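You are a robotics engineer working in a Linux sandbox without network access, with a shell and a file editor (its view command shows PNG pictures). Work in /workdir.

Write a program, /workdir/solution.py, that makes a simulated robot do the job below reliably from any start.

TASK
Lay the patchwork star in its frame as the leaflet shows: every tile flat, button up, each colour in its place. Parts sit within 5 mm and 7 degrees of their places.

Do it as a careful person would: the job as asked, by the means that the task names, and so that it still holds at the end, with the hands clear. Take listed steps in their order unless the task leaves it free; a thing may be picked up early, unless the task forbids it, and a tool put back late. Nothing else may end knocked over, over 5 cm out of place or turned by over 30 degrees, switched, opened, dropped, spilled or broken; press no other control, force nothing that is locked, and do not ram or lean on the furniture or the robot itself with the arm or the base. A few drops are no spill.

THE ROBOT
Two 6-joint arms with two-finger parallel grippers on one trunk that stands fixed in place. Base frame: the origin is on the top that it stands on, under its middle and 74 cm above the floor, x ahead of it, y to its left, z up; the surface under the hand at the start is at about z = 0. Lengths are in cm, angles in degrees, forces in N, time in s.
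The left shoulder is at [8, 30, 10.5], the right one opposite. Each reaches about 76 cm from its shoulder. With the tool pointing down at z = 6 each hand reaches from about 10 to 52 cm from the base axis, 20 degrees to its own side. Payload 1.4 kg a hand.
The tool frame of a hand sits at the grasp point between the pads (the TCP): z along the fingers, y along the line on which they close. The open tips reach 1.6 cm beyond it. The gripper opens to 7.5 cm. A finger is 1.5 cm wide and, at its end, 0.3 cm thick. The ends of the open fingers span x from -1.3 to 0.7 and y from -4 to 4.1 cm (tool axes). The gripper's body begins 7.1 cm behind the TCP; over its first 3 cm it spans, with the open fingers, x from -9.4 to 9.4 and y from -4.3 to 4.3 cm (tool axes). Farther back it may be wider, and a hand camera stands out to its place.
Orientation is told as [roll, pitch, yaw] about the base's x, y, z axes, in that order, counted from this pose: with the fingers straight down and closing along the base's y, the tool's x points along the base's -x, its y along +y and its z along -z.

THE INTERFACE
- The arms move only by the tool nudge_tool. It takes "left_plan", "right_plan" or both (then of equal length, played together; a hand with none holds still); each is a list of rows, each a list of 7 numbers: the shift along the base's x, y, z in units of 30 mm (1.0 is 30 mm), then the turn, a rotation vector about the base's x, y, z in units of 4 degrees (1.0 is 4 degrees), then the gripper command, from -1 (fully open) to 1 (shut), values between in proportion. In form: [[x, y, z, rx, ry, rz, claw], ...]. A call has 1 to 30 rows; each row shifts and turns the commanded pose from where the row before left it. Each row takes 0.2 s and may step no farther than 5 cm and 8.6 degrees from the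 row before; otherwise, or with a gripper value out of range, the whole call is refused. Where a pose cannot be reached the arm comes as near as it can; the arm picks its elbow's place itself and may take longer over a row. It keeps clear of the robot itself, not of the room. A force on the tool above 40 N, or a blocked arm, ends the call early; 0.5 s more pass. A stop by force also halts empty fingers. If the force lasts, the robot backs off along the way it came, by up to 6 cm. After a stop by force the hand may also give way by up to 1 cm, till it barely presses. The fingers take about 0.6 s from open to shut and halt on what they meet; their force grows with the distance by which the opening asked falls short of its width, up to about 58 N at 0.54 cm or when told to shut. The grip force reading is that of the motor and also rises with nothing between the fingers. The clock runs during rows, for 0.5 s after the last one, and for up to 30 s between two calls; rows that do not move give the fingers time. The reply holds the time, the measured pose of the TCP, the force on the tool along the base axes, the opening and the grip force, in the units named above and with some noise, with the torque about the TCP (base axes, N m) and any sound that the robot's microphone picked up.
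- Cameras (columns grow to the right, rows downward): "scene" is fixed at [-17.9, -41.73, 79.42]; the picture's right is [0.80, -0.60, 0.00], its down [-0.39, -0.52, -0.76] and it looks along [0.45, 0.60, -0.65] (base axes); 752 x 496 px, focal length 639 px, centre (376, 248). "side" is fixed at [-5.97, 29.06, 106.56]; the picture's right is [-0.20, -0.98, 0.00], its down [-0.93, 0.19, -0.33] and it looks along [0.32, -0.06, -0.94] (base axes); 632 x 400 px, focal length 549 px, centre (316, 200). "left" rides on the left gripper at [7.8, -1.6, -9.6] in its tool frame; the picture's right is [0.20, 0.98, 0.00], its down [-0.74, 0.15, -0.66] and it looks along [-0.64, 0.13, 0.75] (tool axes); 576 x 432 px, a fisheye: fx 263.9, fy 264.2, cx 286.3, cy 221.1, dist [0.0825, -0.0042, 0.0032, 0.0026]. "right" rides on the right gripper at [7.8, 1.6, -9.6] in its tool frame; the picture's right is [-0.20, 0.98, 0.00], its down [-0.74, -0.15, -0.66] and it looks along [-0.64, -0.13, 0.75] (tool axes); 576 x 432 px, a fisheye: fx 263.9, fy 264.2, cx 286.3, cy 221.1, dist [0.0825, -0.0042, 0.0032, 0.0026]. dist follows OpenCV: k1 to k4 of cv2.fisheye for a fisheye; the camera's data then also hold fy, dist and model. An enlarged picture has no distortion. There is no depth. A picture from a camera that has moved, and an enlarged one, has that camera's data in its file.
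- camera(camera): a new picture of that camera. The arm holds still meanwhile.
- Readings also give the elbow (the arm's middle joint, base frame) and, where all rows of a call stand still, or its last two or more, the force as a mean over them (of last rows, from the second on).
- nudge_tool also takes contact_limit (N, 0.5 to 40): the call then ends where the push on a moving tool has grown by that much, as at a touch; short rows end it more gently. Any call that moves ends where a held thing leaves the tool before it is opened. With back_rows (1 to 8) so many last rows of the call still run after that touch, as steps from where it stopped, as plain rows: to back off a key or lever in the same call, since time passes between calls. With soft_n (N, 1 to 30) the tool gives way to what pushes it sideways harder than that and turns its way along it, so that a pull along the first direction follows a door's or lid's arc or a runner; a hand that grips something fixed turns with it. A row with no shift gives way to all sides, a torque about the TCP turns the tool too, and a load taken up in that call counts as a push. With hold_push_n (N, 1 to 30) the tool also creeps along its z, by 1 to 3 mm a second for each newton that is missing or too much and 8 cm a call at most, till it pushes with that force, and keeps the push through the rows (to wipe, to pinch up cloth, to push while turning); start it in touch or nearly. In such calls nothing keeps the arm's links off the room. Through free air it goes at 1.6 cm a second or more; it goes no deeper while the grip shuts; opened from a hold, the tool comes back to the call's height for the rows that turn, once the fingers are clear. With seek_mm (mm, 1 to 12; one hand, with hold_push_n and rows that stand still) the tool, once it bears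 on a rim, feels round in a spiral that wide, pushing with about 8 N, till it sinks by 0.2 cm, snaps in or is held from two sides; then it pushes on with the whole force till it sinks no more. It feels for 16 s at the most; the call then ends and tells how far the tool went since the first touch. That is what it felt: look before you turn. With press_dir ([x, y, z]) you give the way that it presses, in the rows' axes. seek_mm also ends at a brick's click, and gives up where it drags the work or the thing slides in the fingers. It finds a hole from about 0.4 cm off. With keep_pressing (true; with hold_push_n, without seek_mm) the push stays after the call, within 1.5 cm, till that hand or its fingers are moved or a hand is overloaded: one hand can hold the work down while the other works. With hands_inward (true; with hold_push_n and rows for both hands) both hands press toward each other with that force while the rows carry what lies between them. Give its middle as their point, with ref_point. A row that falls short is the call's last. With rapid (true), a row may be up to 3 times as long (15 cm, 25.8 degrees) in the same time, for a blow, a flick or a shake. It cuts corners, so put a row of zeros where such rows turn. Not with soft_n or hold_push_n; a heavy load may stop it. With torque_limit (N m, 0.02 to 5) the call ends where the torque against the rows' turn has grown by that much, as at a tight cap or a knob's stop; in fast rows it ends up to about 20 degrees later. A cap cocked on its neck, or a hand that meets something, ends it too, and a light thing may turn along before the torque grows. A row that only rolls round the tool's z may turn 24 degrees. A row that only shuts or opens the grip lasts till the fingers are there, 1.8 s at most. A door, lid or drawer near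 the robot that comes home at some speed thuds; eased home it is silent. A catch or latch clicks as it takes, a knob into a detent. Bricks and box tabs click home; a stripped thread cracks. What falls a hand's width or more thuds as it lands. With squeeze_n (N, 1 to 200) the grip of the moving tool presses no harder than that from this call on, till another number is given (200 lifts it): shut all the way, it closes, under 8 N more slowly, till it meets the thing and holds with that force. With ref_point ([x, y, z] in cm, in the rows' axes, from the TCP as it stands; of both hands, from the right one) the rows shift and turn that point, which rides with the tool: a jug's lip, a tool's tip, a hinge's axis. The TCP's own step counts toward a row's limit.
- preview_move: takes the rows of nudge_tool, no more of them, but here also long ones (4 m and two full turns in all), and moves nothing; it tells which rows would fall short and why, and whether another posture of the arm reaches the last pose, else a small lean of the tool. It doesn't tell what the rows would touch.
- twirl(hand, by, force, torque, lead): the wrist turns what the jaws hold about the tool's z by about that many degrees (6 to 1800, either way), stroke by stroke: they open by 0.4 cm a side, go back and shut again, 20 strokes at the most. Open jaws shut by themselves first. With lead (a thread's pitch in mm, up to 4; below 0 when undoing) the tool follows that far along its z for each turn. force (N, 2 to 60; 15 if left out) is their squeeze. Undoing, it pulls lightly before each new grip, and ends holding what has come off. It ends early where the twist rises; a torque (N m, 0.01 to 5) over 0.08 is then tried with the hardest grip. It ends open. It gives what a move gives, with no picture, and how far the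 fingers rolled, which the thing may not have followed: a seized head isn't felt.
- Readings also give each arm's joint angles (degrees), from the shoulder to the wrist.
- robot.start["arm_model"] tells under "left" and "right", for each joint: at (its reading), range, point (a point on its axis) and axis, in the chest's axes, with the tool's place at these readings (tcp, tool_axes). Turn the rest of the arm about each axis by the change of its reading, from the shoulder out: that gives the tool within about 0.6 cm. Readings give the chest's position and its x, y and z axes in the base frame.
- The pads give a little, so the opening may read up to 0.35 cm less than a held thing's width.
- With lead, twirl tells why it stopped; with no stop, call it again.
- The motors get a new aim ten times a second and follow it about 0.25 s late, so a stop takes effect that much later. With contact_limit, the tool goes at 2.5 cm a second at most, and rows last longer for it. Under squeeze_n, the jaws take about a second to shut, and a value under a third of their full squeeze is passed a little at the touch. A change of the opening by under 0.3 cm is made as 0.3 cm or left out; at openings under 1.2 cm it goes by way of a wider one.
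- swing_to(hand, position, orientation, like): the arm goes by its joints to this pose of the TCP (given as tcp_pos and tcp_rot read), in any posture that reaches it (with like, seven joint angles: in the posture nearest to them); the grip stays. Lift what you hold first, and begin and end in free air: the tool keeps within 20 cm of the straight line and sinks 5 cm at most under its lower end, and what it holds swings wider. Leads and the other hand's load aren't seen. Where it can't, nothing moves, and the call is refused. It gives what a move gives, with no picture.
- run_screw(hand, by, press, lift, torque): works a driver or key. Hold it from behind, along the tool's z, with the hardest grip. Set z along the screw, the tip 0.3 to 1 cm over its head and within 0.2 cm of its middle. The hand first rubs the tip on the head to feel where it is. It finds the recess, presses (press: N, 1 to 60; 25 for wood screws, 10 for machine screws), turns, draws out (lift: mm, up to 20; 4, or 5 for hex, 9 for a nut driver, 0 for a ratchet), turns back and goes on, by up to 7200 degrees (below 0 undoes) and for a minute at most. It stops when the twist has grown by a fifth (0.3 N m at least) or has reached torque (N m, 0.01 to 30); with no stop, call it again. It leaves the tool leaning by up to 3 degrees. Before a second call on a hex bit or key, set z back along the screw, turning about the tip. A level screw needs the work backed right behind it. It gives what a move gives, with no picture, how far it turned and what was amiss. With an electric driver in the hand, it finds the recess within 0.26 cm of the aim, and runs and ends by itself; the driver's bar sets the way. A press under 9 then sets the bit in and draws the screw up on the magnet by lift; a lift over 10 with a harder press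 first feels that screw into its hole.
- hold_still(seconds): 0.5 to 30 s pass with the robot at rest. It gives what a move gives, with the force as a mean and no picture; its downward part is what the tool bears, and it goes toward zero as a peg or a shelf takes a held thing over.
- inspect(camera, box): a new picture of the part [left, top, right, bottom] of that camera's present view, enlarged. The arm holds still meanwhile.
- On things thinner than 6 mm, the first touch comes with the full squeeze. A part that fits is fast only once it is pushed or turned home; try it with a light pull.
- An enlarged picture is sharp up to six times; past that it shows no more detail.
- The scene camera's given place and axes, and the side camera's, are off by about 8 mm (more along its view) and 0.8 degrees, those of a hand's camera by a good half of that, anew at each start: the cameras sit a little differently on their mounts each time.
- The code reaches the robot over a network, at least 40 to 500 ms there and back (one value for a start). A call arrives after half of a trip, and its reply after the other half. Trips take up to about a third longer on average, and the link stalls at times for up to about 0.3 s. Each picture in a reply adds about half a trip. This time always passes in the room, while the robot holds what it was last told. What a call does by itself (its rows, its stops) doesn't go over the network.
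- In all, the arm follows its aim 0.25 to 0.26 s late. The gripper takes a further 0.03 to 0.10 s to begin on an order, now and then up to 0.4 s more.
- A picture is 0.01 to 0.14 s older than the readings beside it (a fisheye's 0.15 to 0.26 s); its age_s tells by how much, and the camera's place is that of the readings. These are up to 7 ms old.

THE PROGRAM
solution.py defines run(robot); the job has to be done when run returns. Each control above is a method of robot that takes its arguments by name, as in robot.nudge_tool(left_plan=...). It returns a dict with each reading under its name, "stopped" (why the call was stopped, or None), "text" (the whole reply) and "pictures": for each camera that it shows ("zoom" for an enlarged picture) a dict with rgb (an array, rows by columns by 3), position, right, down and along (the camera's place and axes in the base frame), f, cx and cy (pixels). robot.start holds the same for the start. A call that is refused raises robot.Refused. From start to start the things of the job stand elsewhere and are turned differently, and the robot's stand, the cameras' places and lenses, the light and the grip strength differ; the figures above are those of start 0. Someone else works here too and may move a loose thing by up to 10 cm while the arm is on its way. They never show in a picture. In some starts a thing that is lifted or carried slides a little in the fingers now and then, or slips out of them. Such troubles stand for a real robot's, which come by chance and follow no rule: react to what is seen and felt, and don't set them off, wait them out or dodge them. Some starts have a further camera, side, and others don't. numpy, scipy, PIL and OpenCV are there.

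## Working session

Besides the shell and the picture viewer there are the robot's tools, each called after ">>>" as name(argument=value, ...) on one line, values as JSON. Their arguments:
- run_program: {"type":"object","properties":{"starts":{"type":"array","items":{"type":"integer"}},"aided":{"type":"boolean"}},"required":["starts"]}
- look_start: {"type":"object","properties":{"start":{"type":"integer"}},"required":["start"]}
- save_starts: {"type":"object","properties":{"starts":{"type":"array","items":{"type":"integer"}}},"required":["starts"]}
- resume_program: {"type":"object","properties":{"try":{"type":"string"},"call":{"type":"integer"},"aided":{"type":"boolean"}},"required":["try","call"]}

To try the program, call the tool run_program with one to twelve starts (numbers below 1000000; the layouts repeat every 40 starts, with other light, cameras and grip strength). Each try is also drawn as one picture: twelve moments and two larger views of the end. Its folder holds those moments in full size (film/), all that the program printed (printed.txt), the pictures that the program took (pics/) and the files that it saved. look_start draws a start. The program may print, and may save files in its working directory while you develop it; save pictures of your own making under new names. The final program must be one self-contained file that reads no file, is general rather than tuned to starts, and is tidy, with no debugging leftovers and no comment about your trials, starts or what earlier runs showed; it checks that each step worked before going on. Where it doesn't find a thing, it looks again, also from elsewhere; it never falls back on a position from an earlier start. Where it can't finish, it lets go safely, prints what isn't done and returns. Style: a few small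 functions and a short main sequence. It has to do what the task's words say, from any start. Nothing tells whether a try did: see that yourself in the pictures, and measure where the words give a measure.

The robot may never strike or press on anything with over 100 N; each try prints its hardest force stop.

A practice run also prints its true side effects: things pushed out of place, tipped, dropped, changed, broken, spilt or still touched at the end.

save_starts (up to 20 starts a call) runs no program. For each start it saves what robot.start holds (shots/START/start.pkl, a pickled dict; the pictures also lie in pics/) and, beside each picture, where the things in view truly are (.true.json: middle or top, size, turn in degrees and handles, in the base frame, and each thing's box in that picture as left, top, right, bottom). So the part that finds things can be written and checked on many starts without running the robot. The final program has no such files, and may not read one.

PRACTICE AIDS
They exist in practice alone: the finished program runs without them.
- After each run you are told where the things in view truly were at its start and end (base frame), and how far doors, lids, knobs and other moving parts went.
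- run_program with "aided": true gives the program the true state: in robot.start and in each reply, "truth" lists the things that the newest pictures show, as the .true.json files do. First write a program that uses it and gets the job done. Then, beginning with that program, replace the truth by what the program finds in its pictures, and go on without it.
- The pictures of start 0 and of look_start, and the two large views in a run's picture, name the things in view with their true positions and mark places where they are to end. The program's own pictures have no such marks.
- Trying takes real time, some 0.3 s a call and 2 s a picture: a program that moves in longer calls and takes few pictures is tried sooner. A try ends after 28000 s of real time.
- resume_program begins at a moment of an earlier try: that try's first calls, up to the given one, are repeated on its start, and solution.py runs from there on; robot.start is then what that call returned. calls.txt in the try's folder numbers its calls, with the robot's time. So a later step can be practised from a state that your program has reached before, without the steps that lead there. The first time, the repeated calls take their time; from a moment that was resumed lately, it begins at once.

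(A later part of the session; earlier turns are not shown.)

```bash
cd /workdir && cat build.sh && wc -l src/* && cat src/a_geo.py src/b_vis.py
```

```text
#!/bin/bash
cd /workdir/src
if [ "$1" = final ]; then cat [a-y]_*.py | grep -v '# DEV$' > ../solution.py; else cat [a-z]_*.py $2 > ../solution.py; fi
python -m py_compile ../solution.py && wc -l ../solution.py
  109 src/a_geo.py
  275 src/b_vis.py
   20 src/c_hand.py
  245 src/d_arm.py
  502 src/e_task.py
   40 src/z_dev.py
 1191 total
"""Lays the patchwork star tile by tile, in the leaflet's order, guided by the hand cameras."""
from contextlib import suppress
from itertools import product
from types import SimpleNamespace as Record

import cv2
import numpy as np
from numpy.linalg import inv, norm
from scipy.ndimage import gaussian_filter1d
from scipy.optimize import linear_sum_assignment
from scipy.spatial.transform import Rotation

# ---------------------------------------------------------------- poses (4 x 4; cm and degrees)


def shift(x=0, y=0, z=0):
    M = np.eye(4)
    M[:3, 3] = x, y, z
    return M


def turn(axis, angle):
    i, j = dict(x=(1, 2), y=(2, 0), z=(0, 1))[axis]
    c, s = np.cos(np.radians(angle)), np.sin(np.radians(angle))
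    M = np.eye(4)
    M[[i, i, j, j], [i, j, i, j]] = c, -s, s, c
    return M


def flat(x, y, z, yaw):
    return shift(x, y, z) @ turn('z', yaw)


def from_vector(v):
    M = shift(*v[:3])
    M[:3, :3] = Rotation.from_rotvec(v[3:], degrees=True).as_matrix()
    return M


def to_vector(M):
    return np.r_[M[:3, 3], Rotation.from_matrix(M[:3, :3]).as_rotvec(degrees=True)]


def yaw_of(M):
    return np.degrees(np.arctan2(M[1, 0] - M[0, 1], M[0, 0] + M[1, 1]))


def apart(A, B):
    return norm(A[:2, 3] - B[:2, 3])


def moved(M, points):
    return np.asarray(points) @ M[:3, :3].T + M[:3, 3]


def unit(v):
    return v / norm(v, axis=-1, keepdims=True)


def at_height(points, z):
    return np.c_[points, np.full(len(points), z)]


def square(half):
    return half * np.array([[1., -1], [1, 1], [-1, 1], [-1, -1]])


def sides(corners):
    return zip(corners, np.roll(corners, -1, 0))


def outside(corners, point):
    """How far a point lies beyond each side of a polygon."""
    return np.array([np.linalg.det([point[:2] - a, unit(b - a)]) for a, b in sides(corners)])


def circle(radius, n=12):
    angles = np.arange(n) * 2 * np.pi / n
    return radius * np.c_[np.cos(angles), np.sin(angles)]


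# ---------------------------------------------------------------- the kit, as the leaflet shows it

INNER, OUTER, FLOOR, RIM = 9.0, 10.6, 1.2, 1.8
SEAM, THICK, BUTTON_RADIUS, BUTTON_TOP = 0.72, 0.9, 0.75, 2.4
POINT = np.array([[0, 0], [4.4, 0], [0, 4.4]]) - 1.29
SHAPE = dict(yellow=square(2.22), white=np.array([[-4.43, 1.83], [0, -2.6], [4.43, 1.83]]), red=POINT, blue=POINT,
             pink=square(4.47))
SYMMETRY = dict(yellow=90, white=360, red=360, blue=360, pink=90, frame=90)

# Weights of red, green and blue that fall at a thing's rim, and at the seam from a tile's fabric to its wood.
TINT = dict(yellow=(0.6, 0.4, -0.4), white=(0.3, 0.2, 0.5), red=(1, -0.85, 0), blue=(-0.75, 0, 1),
            pink=(0.55, 0, 0.45), frame=(1, -1, -0.5), finger=(0, -1, 0))
SEAM_TINT = dict(yellow=(-1.66, 2, -0.34), white=(-1, 0, 1), red=(0, -1.5, 1.5), blue=(-0.5, -0.5, 1), pink=(0, -1.5, 1.5))

NOMINAL = dict(yellow=flat(6.75, 6.75, FLOOR, 0), white=flat(0, 7.14, FLOOR, 0), red=flat(-3.19, 5.81, FLOOR, 0),
               blue=flat(3.19, 5.81, FLOOR, 90), pink=flat(0, 0, FLOOR, 0))
SLOTS = {(kind, side): turn('z', 90 * side) @ pose
         for kind, pose in NOMINAL.items() for side in range(1 if kind == 'pink' else 4)}

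# A tile comes down clear of its neighbours and is then slid outward, a little beyond its place, so
# that the middle stays as wide as it can be. The white one enters askew, the pink one corner first.
ROUTE = dict(
    yellow=[shift(-0.7, -0.7), shift(-0.25, -0.25), shift(0.2, 0.2, -0.1)],
    white=[shift(0, -0.25) @ turn('z', 20) @ shift(0, -1.83), shift(0, -1.5), shift(0, -0.4), shift(0, 0.25, -0.1)],
    red=[shift(0.55, -1.3), shift(0.15, -0.4), shift(-0.15, 0.33, -0.1)],
    blue=[shift(-1.3, 0.55), shift(-0.4, 0.15), shift(0.33, -0.15, -0.1)],
    pink=[from_vector([-0.25, -0.25, 1, -3.5, 3.5, 0]), from_vector([0.25, 0.25, 1, -3.5, 3.5, 0]),
          shift(0.2, 0.2, 0.5), shift(0.1, 0.1, -0.15)])
# ---------------------------------------------------------------- seeing

EDGE_BIAS, LYING = 0.5, (1, 1, 0.6, 2.5, 2.5, 8)


class Picture:
    """A hand camera's picture, with its pose and a mask of what shows the table."""

    def __init__(self, data):
        self.rgb = data['rgb'].astype(np.float32)
        self.focal = np.array([data['f'], data.get('fy', data['f'])])
        self.centre = np.array([data['cx'], data['cy']])
        self.fisheye = data['dist'] if data.get('model') == 'fisheye' else None
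        axes = Rotation.from_matrix(np.transpose([data['right'], data['down'], data['along']]))
        self.pose = from_vector(np.r_[data['position'], axes.as_rotvec(degrees=True)])
        v, u = np.indices(self.rgb.shape[:2])
        radius = np.hypot(u - self.centre[0], v - self.centre[1])
        self.clear = np.uint8(radius < (np.inf if self.fisheye is None else 1.15 * self.focal[0]))
        self.neighbours = []

    def project(self, points):
        P = moved(inv(self.pose), points)
        if self.fisheye is None:
            return P[..., :2] / np.maximum(P[..., 2:], 0.5) * self.focal + self.centre
        r = np.hypot(P[..., 0], P[..., 1]) + 1e-9
        t = np.minimum(np.arctan2(r, P[..., 2]), 1.4)
        bent = t * np.polyval([*self.fisheye[::-1], 1], t * t)
        return P[..., :2] * (bent / r)[..., None] * self.focal + self.centre

    def cover(self, mask, pose, corners):
        """Blanks out what a convex body with these corners hides."""
        points = moved(pose, (corners[:, None] + corners).reshape(-1, 3) / 2)
        cv2.fillConvexPoly(mask, cv2.convexHull(np.int32(np.round(self.project(points)))), 0)


def ground(half, grain, z):
    steps = np.arange(-half, half, 1 / grain)
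    return np.stack(np.meshgrid(steps, steps, [z], indexing='ij'), -1)[:, :, 0]


def sample(image, uv):
    uv = uv.astype(np.float32)
    return cv2.remap(image, uv[..., 0], uv[..., 1], cv2.INTER_LINEAR)


def prism(points, low, high):
    return np.vstack([at_height(points, low), at_height(points, high)])


def along(a, b, tint, margin=0.25):
    """Points on the edge from a to b, each with the edge's direction and the tint that is high on its left."""
    steps = np.linspace(margin, norm(b - a) - margin, int(4 * norm(b - a)))[:, None]
    return np.c_[a + steps * unit(b - a), np.tile([*unit(b - a), *tint], (len(steps), 1))]


def outline(pic, kind, pose, neighbours):
    """The sharp edges of a thing in this picture. Where a tile shows its side, that is the seam."""
    eye, edges = (inv(pose) @ pic.pose)[:3, 3], []
    if kind == 'frame':
        outer, inner = square(OUTER), square(INNER)[::-1]
        return ([along(*at_height(side, RIM), TINT[kind]) for side, d in zip(sides(outer), outside(outer, eye)) if d < 0.5]
                + [along(*at_height(side, FLOOR if d > 0 else RIM), TINT[kind])
                   for side, d in zip(sides(inner), outside(inner, eye))])
    for (a, b), d in zip(sides(SHAPE[kind]), outside(SHAPE[kind], eye)):
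        before = [*((a + b) / 2 + 0.4 * unit(b - a)[::-1] * [1, -1]), 0.55]
        bare = (SEAM * d * pic.focal[0] / norm(eye - before) ** 2 > 4
                and not any(fills(k, moved(inv(M) @ pose, before)) for k, M in neighbours))
        edges.append(along(*at_height([a, b], SEAM if bare else THICK), (SEAM_TINT if bare else TINT)[kind]))
    return edges


def fills(kind, point):
    """Whether a point, in a thing's own axes, lies within it."""
    if kind == 'frame':
        return point[2] < RIM + 0.2 and abs(point[:2]).max() > INNER
    return point[2] < THICK and outside(SHAPE[kind], point).max() < 0


def free_of(pic, tiles):
    """Masks of what these tiles leave in sight, and of what their buttons alone do."""
    beside, over = pic.clear.copy(), pic.clear.copy()
    for kind, pose in tiles:
        pic.cover(beside, pose, prism(SHAPE[kind] * 1.06, 0, THICK))
        pic.cover(over, pose, prism(circle(BUTTON_RADIUS), THICK, BUTTON_TOP))
    return beside & over, over


def find_edges(pic, masks, backing, points, ways, tints, reach):
    """Searches across each edge point for the sharpest fall of its tint."""
    uv = pic.project(points)
    tangent = (pic.project(points + 0.01 * ways) - uv) * 100
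    normal = unit(tangent)[:, ::-1] * [-1, 1]
    scale = pic.focal[0] / norm(points - pic.pose[:3, 3], axis=1)
    span = np.maximum(reach * scale, 3)
    steps = np.linspace(-1.5, 1.5, 31)
    line = uv[:, None] + (span[:, None] * steps)[..., None] * normal[:, None]
    tint = sum(sample(pic.rgb, line + s * tangent[:, None]) for s in (-0.16, -0.08, 0, 0.08, 0.16)) / 5
    fall = -gaussian_filter1d((tint * tints[:, None]).sum(2), 1.5, axis=1, order=1)
    free = np.where(backing[:, None], sample(masks[0], line), sample(masks[1], line)) > 0
    peak = (fall >= np.roll(fall, 1, 1)) & (fall >= np.roll(fall, -1, 1))
    best = 4 + (fall * peak * free * np.exp(-0.5 * steps ** 2))[:, 4:-4].argmax(1)
    a, b, c = (fall[np.arange(len(uv)), best + k] for k in (-1, 0, 1))
    offset = steps[best] + 0.1 * np.clip(0.5 * (c - a) / np.maximum(2 * b - a - c, 1e-6), -1, 1)
    return Record(uv=uv + (offset * span)[:, None] * normal, normal=normal, scale=scale, shown=free[:, 11:20].all(1),
                  found=(b > 1.5) & (b >= a) & (b >= c))


def fit(pic, kind, pose, slack, reach, riders=(), edges=None):
    """Fits a thing's pose, and the places of the tiles that ride on it, to the edges in a picture.

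    slack tells how far the pose may be off along and about its axes, reach how far to search (cm).
    Gives the pose, the riders' poses and, for each thing, the share of each edge that shows and that fits.
    """
    kinds = [kind] + [k for k, _ in riders]
    places = [np.eye(4)] + [M for _, M in riders]
    things = [(k, pose @ M) for k, M in zip(kinds, places)]
    edges = [edges] if edges else [outline(pic, *thing, things if riders else pic.neighbours) for thing in things]
    marks = [np.vstack(e) for e in edges]
    owner = np.repeat(np.arange(len(kinds)), [len(m) for m in marks])
    tints = np.vstack(marks)[:, 6:]
    slack = np.r_[slack, EDGE_BIAS, [0.12, 0.12, 2] * len(riders)]
    x = np.zeros(len(slack))

    def placed(x):
        return [M @ flat(a, b, 0, c) for M, (a, b, c) in zip(places, np.r_[0, 0, 0, x[7:]].reshape(-1, 3))]

    def points(x, ahead=0):
        local = [moved(M, m[:, :3] + ahead * m[:, 3:6]) for M, m in zip(placed(x), marks)]
        return moved(pose @ from_vector(x[:6]), np.vstack(local))

    for reach in np.geomspace(reach, 0.1, 5):
        masks = free_of(pic, [(k, pose @ from_vector(x[:6]) @ M) for k, M in zip(kinds, placed(x)) if k in SHAPE])
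        seen = find_edges(pic, masks, (owner == 0) & bool(riders), points(x), points(x, 1) - points(x), tints, reach)

        def misses(x):
            pixels = ((pic.project(points(x)) - seen.uv) * seen.normal).sum(1) + x[6]
            return pixels / np.hypot(0.04 * seen.scale, 0.9)

        miss, J = misses(x), np.zeros((len(owner), len(x)))
        for k in range(min(len(x), 10)):
            columns = [k] if k < 7 else np.arange(k, len(x), 3)
            nudged = x + 0.01 * np.isin(np.arange(len(x)), columns)
            J[np.arange(len(owner)), k if k < 7 else k + 3 * np.maximum(owner - 1, 0)] += (misses(nudged) - miss) * 100
        for width in reach * np.array([20, 10, 7, 5, 5]):
            weight = seen.shown * seen.found / (1 + (miss / width) ** 2)
            step = -np.linalg.solve(J.T * weight @ J + np.diag(slack ** -2.), J.T * weight @ miss + x / slack ** 2)
            x, miss = x + step, miss + J @ step
    good = seen.shown & seen.found & (abs(miss) < 1.3)
    cuts = np.cumsum([len(e) for thing in edges for e in thing])[:-1]
    shares = np.array([[s.mean(), g.mean()] for s, g in zip(np.split(seen.shown, cuts), np.split(good, cuts))])
    shares = np.split(shares, np.cumsum([len(thing) for thing in edges])[:-1])
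    DEBUG.update(bias=x[6], seen=seen, good=good, miss=miss, owner=owner, uv=pic.project(points(x)), cuts=cuts)  # DEV
    return Record(pose=pose @ from_vector(x[:6]), riders=placed(x)[1:], shares=shares)


def likeness(kind, rgb):
    """How much each pixel has the kind's colour."""
    r, g, b = np.moveaxis(np.log(rgb + 12), -1, 0)
    if kind == 'yellow':
        return np.clip(np.minimum(r, g) - b, 0, 0.5) + 0.5 * g
    if kind == 'white':
        return np.minimum(np.minimum(r, g), b)
    if kind == 'red':
        return np.clip(r - g - np.maximum(g - b, 0), 0, 0.7)
    if kind == 'blue':
        return np.clip(b - np.maximum(r, g), 0, 0.4)
    if kind == 'pink':
        return r + 0.5 * np.clip(r - g, -0.2, 0.3) - np.maximum(g - b, 0)
    return np.clip(np.minimum(r - g, 2 * (g - b) + 0.05), 0, 0.3)


def template(kind, yaw, grain):
    """Masks of the kind's shape, and of the shape with its surroundings, from above."""
    half = int(grain * (16.5 if kind == 'frame' else norm(SHAPE[kind], axis=1).max() + 1))
    size = (2 * half + 1,) * 2
    shape = np.zeros(np.multiply(size, 4), np.uint8)
    for corners, ink in [(square(OUTER), 255), (square(INNER), 0)] if kind == 'frame' else [(SHAPE[kind], 255)]:
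        corners = (corners @ turn('z', yaw)[:2, :2].T)[:, ::-1]
        cv2.fillConvexPoly(shape, np.int32((corners * grain + half + 0.5) * 64 - 8), ink, shift=4)
    wide = cv2.dilate(shape, cv2.getStructuringElement(cv2.MORPH_ELLIPSE, (2 * int(grain * 3.6) + 1,) * 2))
    return [np.float32(cv2.resize(m, size, interpolation=cv2.INTER_AREA)) / 255 for m in (shape, wide)]


def candidates(pic, kind, plane, spread):
    """Rough poses, best first, at which a thing on this plane and near its origin matches the picture."""
    grain, top, least, size = (1.5, RIM, 0.3, 16) if kind == 'frame' else (3, THICK, 0.5, 7)
    grid = ground(spread + size, grain, top)
    uv, eye = pic.project(moved(plane, grid)), (inv(plane) @ pic.pose)[:3, 3] - [0, 0, top]
    shown = sample(pic.clear, uv) * (norm(grid[..., :2] - eye[:2], axis=-1) < 2.5 * eye[2])
    value = likeness(kind, sample(cv2.GaussianBlur(pic.rgb, (0, 0), 0.07 * pic.focal[0] / max(eye[2], 8)), uv))
    value -= value.mean()
    sums = np.float32(np.dstack([shown, shown * value, shown * value ** 2]))
    best, yaws = np.zeros(shown.shape), np.zeros(shown.shape)
    for yaw in range(0, SYMMETRY[kind], 5 if kind in ('frame', 'pink') else 10):
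        shape, wide = template(kind, yaw, grain)
        inside, total, _ = cv2.split(cv2.filter2D(sums, -1, shape, borderType=cv2.BORDER_CONSTANT))
        n, first, second = cv2.split(cv2.filter2D(sums, -1, wide, borderType=cv2.BORDER_CONSTANT) + 1e-3)
        spreads = (inside - inside ** 2 / n) * (second - first ** 2 / n + 0.03 ** 2 * n)
        score = (total - inside * first / n) / np.sqrt(np.maximum(spreads, 1e-6))
        score *= (n > least * wide.sum()) & (inside > least * shape.sum())
        yaws[score > best] = yaw
        best = np.maximum(best, score)
    best *= norm(grid[..., :2], axis=-1) < spread
    peaks = np.argwhere((best == cv2.dilate(best, np.ones((9, 9)))) & (best > (0.35 if kind == 'frame' else 0.5)))
    peaks = sorted(peaks, key=lambda p: -best[tuple(p)])[:12]
    return [plane @ flat(*grid[i, j, :2], 0, yaws[i, j] - SYMMETRY[kind] * (yaws[i, j] > SYMMETRY[kind] / 2))
            for i, j in peaks]


def tile_quality(shares, spare=0):
    """How well a tile's worst edge fits, from 0 to 1. With one to spare, an edge may be lost in the light."""
    shown, good = shares.T
    doubt, needed = 0.35 * (1.3 - shown), 3 - spare
    fits = np.sort((good + doubt) / (shown + doubt))
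    enough = shown.sum() > 0.4 * needed and (good > 0.15).sum() >= needed
    return enough * max(fits[0], spare * fits[1] * (0.6 if len(fits) == 3 else 0.8))


def frame_quality(shares):
    """The same for the frame with the tiles in it, taken as a whole."""
    shown, good = shares[0].sum(0) + sum(0.15 * tile.sum(0) for tile in shares[1:])
    return (good > 1.3 and (shares[0][:, 1] > 0.15).sum() >= 2) * good / (shown + 0.05)


def has_colour(pic, kind, pose):
    """Whether the fabric of the tile at this pose is of the kind's colour."""
    points = np.vstack([np.linspace(a, b, 12) for a, b in sides(at_height(SHAPE[kind] * 0.8, THICK))])
    uv = pic.project(moved(pose, points))[None]
    colours = sample(pic.rgb, uv)[sample(pic.clear, uv) > 0]
    if not len(colours):
        return False
    r, g, b = np.median(np.log(colours + 12), axis=0)
    return dict(yellow=g - b > (0.12 if g < 5.5 else 0.02) and r - g < 0.3, white=abs(r - g) < 0.2 and abs(g - b) < 0.25,
                red=r - g > 0.4, blue=b - r > 0.25, pink=-0.1 < r - g < 0.7 and g - b < 0.2)[kind]


def tile_at(pic, kind, guess, slack=LYING, reach=0.6):
    """The tile that fits the picture near a guess, or None."""
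    found = fit(pic, kind, guess, slack, reach)
    if pic.fisheye is None:
        found = fit(pic, kind, found.pose, slack, 0.2)
    score = tile_quality(found.shares[0], spare=int(pic.fisheye is None))
    DEV_fit(pic, kind, guess, found, score)  # DEV
    if score > 0.5 and (pic.fisheye is None or has_colour(pic, kind, found.pose)):
        return Record(kind=kind, pose=found.pose, score=score * found.shares[0][:, 0].mean())


def tiles_near(pic, kind, plane, spread, slack=LYING):
    """The tiles of a kind that lie around the plane's origin, best first."""
    tiles = []
    found = [tile_at(pic, kind, guess, slack) for guess in candidates(pic, kind, plane, spread)]
    for tile in sorted(filter(None, found), key=lambda t: -t.score):
        if not any(overlap(tile, other) for other in tiles):
            tiles.append(tile)
    return tiles


def overlap(a, b):
    return apart(a.pose, b.pose) < (5.3 if 'pink' in (a.kind, b.kind) else 2.8)


def in_view(pic, points):
    """How well the picture would show a tile at each of these points, from 0 to 1."""
    shown = sample(cv2.erode(pic.clear, np.ones((31, 31)), borderValue=0), pic.project(points)[None])[0]
    return shown * np.exp(-(norm(points - pic.pose[:3, 3], axis=1) / 36) ** 9)


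def bare_spots(pic, plane, radius):
    """The points round a plane's origin about which the picture shows a plain surface as far as the radius."""
    grid = moved(plane, ground(22, 3, 0))
    uv = pic.project(grid)
    steps = cv2.morphologyEx(np.log(sample(cv2.GaussianBlur(pic.rgb, (0, 0), 1.5), uv) + 12), cv2.MORPH_GRADIENT, None)
    plain = np.pad(np.uint8(steps.max(2) < 0.2) & sample(pic.clear, uv), 1)
    return grid[cv2.distanceTransform(plain, cv2.DIST_L2, 5)[1:-1, 1:-1] > 3 * radius]
```

```bash
cd /workdir && cat src/c_hand.py src/d_arm.py
```

```text
def finger_edges(opening):
    """The fingers' silhouette in the tool's frame, as the hand camera sees it."""
    rim = np.array([[-3.24, 0.1, -1.49], [-2.03, 0.03, -0.07], [-0.54, 0, 1.55], [0.41, 0, 1.56], [0.62, 0.2, 1.63],
                    [0.58, 0.74, -1.16], [0.59, 1.52, -3.04]]) + [0, opening / 2, 0]
    edges = []
    for line in (rim[::-1], rim * [1, -1, 1]):
        edges += [along(a, b, TINT['finger'], 0.1) for a, b in zip(line, line[1:])]
    return edges


def cover_hand(pic, tool, opening):
    """Masks the fingers and the gripper's body."""
    rings = [(1.72, -0.7, 0.7, 0.32), (-1.1, -3.0, 0.7, 0.85), (-4.6, -5.5, 0.7, 2.5), (-7.1, -6.0, 0.7, 2.5)]
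    for side, (low, high) in product((1, -1), zip(rings, rings[1:])):
        pic.cover(pic.clear, tool, np.array([(x, side * (opening / 2 + y), z) for z, back, front, wide in (low, high)
                                             for x in (back, front) for y in (-0.08, wide)]))
    if pic.fisheye is not None:
        pic.clear[int(pic.centre[1] + 0.4 * pic.focal[1]):] = 0


# ---------------------------------------------------------------- the arms

DOWN = np.diag([-1., 1, -1, 1])
UPPER_ARM, FOREARM, LINK, SHOULDER = 26.4, 25.22, 7.4, 2.0
WRIST = shift(-4.4, 0, -16.62)
LOWEST, HIGHEST = np.array([-148, -80, 10, -160, -85, -118]), np.array([148, 110, 161, 11.7, 85, 118])
FRICTION = np.array([[-0.45, -1.55, -1.1, -1.1, -0.95, -0.8], [0.5, 1.1, 0.9, 1.1, 0.95, 0.75]])
NEAR_ENOUGH = np.array([0.05, 0.06, 0.07, 0.1, 0.12, 0.2])
WIDE, NARROW, CLEAR_HEIGHT, LOOKOUT = 7.5, 3.3, 8.0, 15.0

# The arm's own base, the mast and the other arm's base; how far the camera, the gripper's flanks and the wrist keep off.
POSTS = np.array([[6, 30], [0, 0], [6, -30]])
BERTHS = np.array([[8.5, 7.3, 7.3, 0], [9, 6, 6, 12], [14, 14, 14, 14]])


class Trouble(Exception):
    """A step did not work out as it should."""


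class Arm:
    """One arm with its gripper and camera. Its joints trail their command, which therefore leads them."""

    def __init__(self, robot, side):
        self.robot, self.side, self.sign = robot, side, 1 if side == 'left' else -1
        self.base, self.tilt = shift(6, 30 * self.sign, 10.5), np.eye(4)
        self.read(robot.start)
        self.command, self.claw, self.lead = self.joints, -1, FRICTION.copy()
        self.mounts, self.mount, self.held, self.parked = [], None, None, False
        self.view = self.develop(robot.start['pictures'][side])

    def read(self, reply):
        roll, pitch, yaw = reply[self.side + '_tcp_rot']
        reading = flat(*reply[self.side + '_tcp_pos'], yaw) @ turn('y', pitch) @ turn('x', roll) @ DOWN
        self.tool = self.swivel(reading, self.tilt)
        self.opening, self.joints = reply[self.side + '_gripper_width'], self.inverse(self.tool)
        self.posture = reply[self.side + '_joint angles']

    def facing(self, pose):
        """Level axes at a pose, with x pointing away from the arm's base."""
        x, y = pose[:2, 3] - self.base[:2, 3]
        return flat(*pose[:3, 3], np.degrees(np.arctan2(y, x)))

    def swivel(self, tool, rotation):
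        pivot = self.facing(tool)
        return pivot @ rotation @ inv(pivot) @ tool

    def level(self, pose):
        """Learns from a thing that lies flat how the hand truly leans; gives the thing's corrected pose."""
        x, y, _ = np.degrees((inv(self.facing(self.tool)) @ pose)[:3, 2])
        before, self.tilt = self.tool, from_vector(to_vector(self.tilt) + [0, 0, 0, y, -x, 0])
        self.tool = self.forward(self.joints)
        return self.tool @ inv(before) @ pose

    def reading(self, q):
        """The tool's pose as the robot reckons it."""
        return (self.base @ turn('z', q[0]) @ shift(SHOULDER) @ turn('y', q[1]) @ shift(z=UPPER_ARM) @ turn('y', q[2])
                @ shift(z=FOREARM) @ turn('y', q[3] - 90) @ shift(z=-LINK) @ turn('x', q[4]) @ turn('z', q[5])
                @ DOWN @ inv(WRIST))

    def forward(self, q):
        return self.swivel(self.reading(q), self.tilt)

    def inverse(self, tool):
        wrist = inv(self.base) @ self.swivel(tool, self.tilt.T) @ WRIST @ DOWN
        heading = np.arctan2(wrist[1, 3], wrist[0, 3])
        W = turn('z', -np.degrees(heading)) @ wrist
        lean = np.arctan2(-W[0, 2], W[2, 2])
        r, z = W[0, 3] - SHOULDER - LINK * np.sin(lean), W[2, 3] + LINK * np.cos(lean)
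        elbow = np.arccos(np.clip((r * r + z * z - UPPER_ARM ** 2 - FOREARM ** 2) / (2 * UPPER_ARM * FOREARM), -1, 1))
        rise = np.arctan2(z, r) + np.arctan2(FOREARM * np.sin(elbow), UPPER_ARM + FOREARM * np.cos(elbow))
        return np.degrees([heading, np.pi / 2 - rise, elbow, rise - elbow - lean, -np.arcsin(W[1, 2]),
                           np.arctan2(W[1, 0], W[1, 1])])

    def solve(self, tool):
        """Joint angles for a pose; where the arm can't stretch or bend so far, the tool leans outward."""
        for lean in np.arange(0, 60, 0.5):
            q = self.inverse(self.swivel(tool, turn('y', -lean)))
            if q[3] < HIGHEST[3] - 1.5 and q[2] > LOWEST[2] + 2:
                break
        return np.clip(q, LOWEST + 2, HIGHEST - 1.5)

    def reaches(self, tool):
        return mismatch(self.forward(self.solve(tool)), tool) < 0.2

    def strain(self, tool):
        """How awkward a pose is; infinite where the arm would have no room left to correct it."""
        q = self.inverse(tool)
        room = np.minimum(q - LOWEST, HIGHEST - q) - [5, 5, 2, 3.5, 5, 7]
        if room.min() < 0:
            return np.inf
        hand = moved(self.swivel(tool, self.tilt.T), [(7.8, -1.6 * self.sign, -9.6), (0, 4.5, -8), (0, -4.5, -8), WRIST[:3, 3]])
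        gaps = (norm(hand[:, :2] - POSTS[:, None] * [1, self.sign], axis=2) - BERTHS).min(1)
        return ((q[5] / 110) ** 2 + (max(75 - q[2], 0) / 35) ** 3 + np.exp(-room[3] / 2) + np.exp(1 - gaps / 1.5).sum())

    def rows(self, path):
        poses = [self.reading(q) for q in path]
        return np.array([[*(b[:3, 3] - a[:3, 3]) / 3, *to_vector(b @ inv(a))[3:] / 4, self.claw]
                         for a, b in zip(poses, poses[1:])])

    def is_clear(self, path):
        """Whether the robot can go through these joint angles without meeting itself."""
        rows = self.rows([self.command, *path]).tolist()
        return self.robot.preview_move(**{self.side + '_plan': rows})['text'].startswith('every')

    def send(self, aims, pace=1.0, rest=2, **options):
        """Plays a line through these joint angles, more slowly at its end and near the arm's base."""
        rows = []
        for i, aim in enumerate(aims, 1):
            wary = i == len(aims) or min(apart(self.reading(q), self.base) for q in (self.command, aim)) < 18
            for n in range(1, 200):
                steps = self.rows(np.linspace(self.command, aim, n + 1))
                if (norm(steps[:, :3], axis=1).max() < min(pace, 0.4 if wary else 1)
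                        and norm(steps[:, 3:6], axis=1).max() < 2):
                    break
            rows, self.command = rows + steps.tolist(), aim
        rows += [[0.] * 6 + [float(self.claw)]] * rest
        for i in range(0, len(rows), 30):
            reply = self.robot.nudge_tool(**{self.side + '_plan': rows[i:i + 30]}, **options)
            self.read(reply)
            DEV_move(self, reply)  # DEV
            behind = i + 30 >= len(rows) and abs(self.command - self.joints).max() > 7
            if reply['stopped'] or behind or 'out of reach' in reply['text']:
                self.recover('body' in reply['text'])
                raise Trouble(f"the {self.side} arm was held up ({reply['stopped']})")

    def recover(self, cramped):
        """After a stop the command is unknown: draws the hand clear and sets the command anew."""
        away = 0.8 * cramped * unit(min(self.tool[:2, 3] - POSTS, key=norm))
        rows = [[*(away * first), 0.5 * (self.tool[2, 3] < LOOKOUT + 2), 0, 0, 0, self.claw] for first in (1, 0.5, 0)]
        self.read(self.robot.nudge_tool(**{self.side + '_plan': np.array(rows).tolist()}))
        roll, pitch, yaw = Rotation.from_matrix((self.reading(self.joints) @ DOWN)[:3, :3]).as_euler('xyz', degrees=True)
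        self.command = self.joints
        with suppress(self.robot.Refused):
            self.read(self.robot.swing_to(hand=self.side, position=self.tool[:3, 3].tolist(),
                                          orientation=[roll, pitch, yaw], like=self.posture))

    def load(self, q):
        """How much more friction each joint has in this posture: the shoulder's grows with the reach."""
        reach = UPPER_ARM * np.sin(np.radians(q[1])) + FOREARM * np.sin(np.radians(q[1] + q[2]))
        return np.array([1, 0.1 + max(reach, 15) / 34, 1, 1, 1, 1])

    def drive(self, path, pace=1.0, learn=False):
        """Moves through these joint angles, each joint led by what its friction takes."""
        aims, start = [], self.joints
        for end in path:
            way = np.sign(end - start) * (abs(end - start) > NEAR_ENOUGH)
            lead = np.where(way > 0, self.lead[1], np.where(way < 0, self.lead[0], self.lead.mean(0)))
            aims, start = aims + [start + 0.8 * lead * self.load(start), end + lead * self.load(end)], end
        self.parked = False
        self.send(np.clip(aims, LOWEST + 0.2, HIGHEST - 0.2), pace)
        if learn:
            self.lead += 0.35 * ((self.command - self.joints) / self.load(start) - self.lead) * [way < 0, way > 0]
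            self.lead = np.clip(self.lead, FRICTION - 0.8, FRICTION + 0.8)

    def go(self, tool, within=0.1, tries=4, pace=0.5, learn=True):
        """Goes straight to a nearby pose, and corrects till the readings agree."""
        q = self.solve(tool)
        for _ in range(tries):
            if mismatch(self.tool, self.forward(q)) < within:
                break
            self.drive([q], pace, learn)
        DEV_go(self, tool)  # DEV

    def route(self, tool, *further):
        """A clear way up, round the arm's own base and down to a pose in the air; None if there is none."""
        for farthest, lowest in ((70, CLEAR_HEIGHT), (22, LOOKOUT)):
            level = max(self.tool[2, 3], tool[2, 3], lowest)
            out, back = (self.solve(self.roomy(M, level, farthest)) for M in (self.tool, tool))
            arc = [self.forward(q) for q in np.linspace(out, back, 2 + int(abs(back - out)[:3].max() / 15))]
            path = [self.joints]
            for M in [shift(z=level - M[2, 3]) @ M for M in [self.tool, *arc, tool]] + [tool]:
                if mismatch(M, self.forward(path[-1])) > 0.4 and abs(self.solve(M) - path[-1]).max() > 0.8:
                    path.append(self.solve(M))
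            path = path[1:] or [self.solve(tool)]
            if self.is_clear(path + [self.solve(M) for M in further]):
                return path

    def roomy(self, tool, level, farthest):
        """The nearest pose at this level that is far enough out for the hand to turn."""
        reach = apart(tool, self.base)
        outward = unit(tool[:2, 3] - self.base[:2, 3]) * (np.clip(reach, 19, farthest) - reach)
        return shift(*outward, level - tool[2, 3]) @ tool

    def travel(self, tool):
        path = self.route(tool)
        if not path:
            raise Trouble(f'the {self.side} arm finds no clear way')
        self.drive(path)

    def aloft(self, heading, reach, roll=0, lean=0):
        """A pose high above all that stands on the table."""
        return flat(*self.base[:2, 3], LOOKOUT, heading) @ shift(reach) @ turn('y', -lean) @ turn('z', roll) @ DOWN

    def park(self):
        if not self.parked:
            self.travel(self.aloft(12 * self.sign, 22, lean=10))
            self.parked = True

    def ease(self):
        """Takes the lead out of the command, so that the arm presses on nothing."""
        self.send([self.joints + self.lead.mean(0) * self.load(self.joints)], rest=1)

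    def grip(self, opening):
        self.claw = 1 - 2 * opening / WIDE
        if abs(self.opening - opening) > 0.6:
            self.send([], rest=4 if opening else 7, squeeze_n=30)

    def develop(self, data):
        """A picture, placed by where it shows the open fingers and with the hand masked."""
        pic = Picture(data)
        if pic.fisheye is not None and self.opening > WIDE - 0.3 or self.mount is None:
            fingers = Picture(data)
            fingers.pose = inv(self.reading(self.joints)) @ pic.pose
            fingers.rgb = 60 * np.log(np.clip(pic.rgb, 20, 140))
            found = fit(fingers, 'finger', np.eye(4), [0.5] * 3 + [0.4] * 3, 1.2, edges=finger_edges(self.opening))
            self.mounts.append(to_vector(inv(found.pose) @ fingers.pose))
            self.mount = from_vector(np.median(self.mounts, axis=0))
            grey = np.median(pic.rgb[375:400, 240:330], axis=(0, 1))
            self.balance = grey.mean() / grey
        pic.arm, pic.pose, pic.rgb = self, self.tool @ self.mount, np.float32(pic.rgb * self.balance)
        cover_hand(pic, self.tool, self.opening)
        DEV_pic(self, data, pic)  # DEV
        return pic

    def look(self):
        self.view = self.develop(self.robot.camera(camera=self.side)['pictures'][self.side])
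        return self.view

    def zoom(self, kind, pose, neighbours, margin=22):
        """An enlarged picture of the tile at this pose."""
        uv = self.view.project(moved(self.view.pose @ inv(self.tool @ self.mount) @ pose, at_height(SHAPE[kind], THICK)))
        half = min(np.ptp(uv, axis=0).max() / 2 + margin, 210)
        u, v = np.clip((uv.min(0) + uv.max(0)) / 2, half, np.array(self.view.clear.shape[::-1]) - half)
        box = [int(u - half), int(v - half), int(u + half), int(v + half)]
        pic = self.develop(self.robot.inspect(camera=self.side, box=box)['pictures']['zoom'])
        pic.neighbours = neighbours
        return pic


def mismatch(A, B):
    """The distance between two poses, with their turn counted at a tile's rim."""
    v = to_vector(inv(A) @ B)
    return np.hypot(norm(v[:3]), 0.06 * norm(v[3:]))
```

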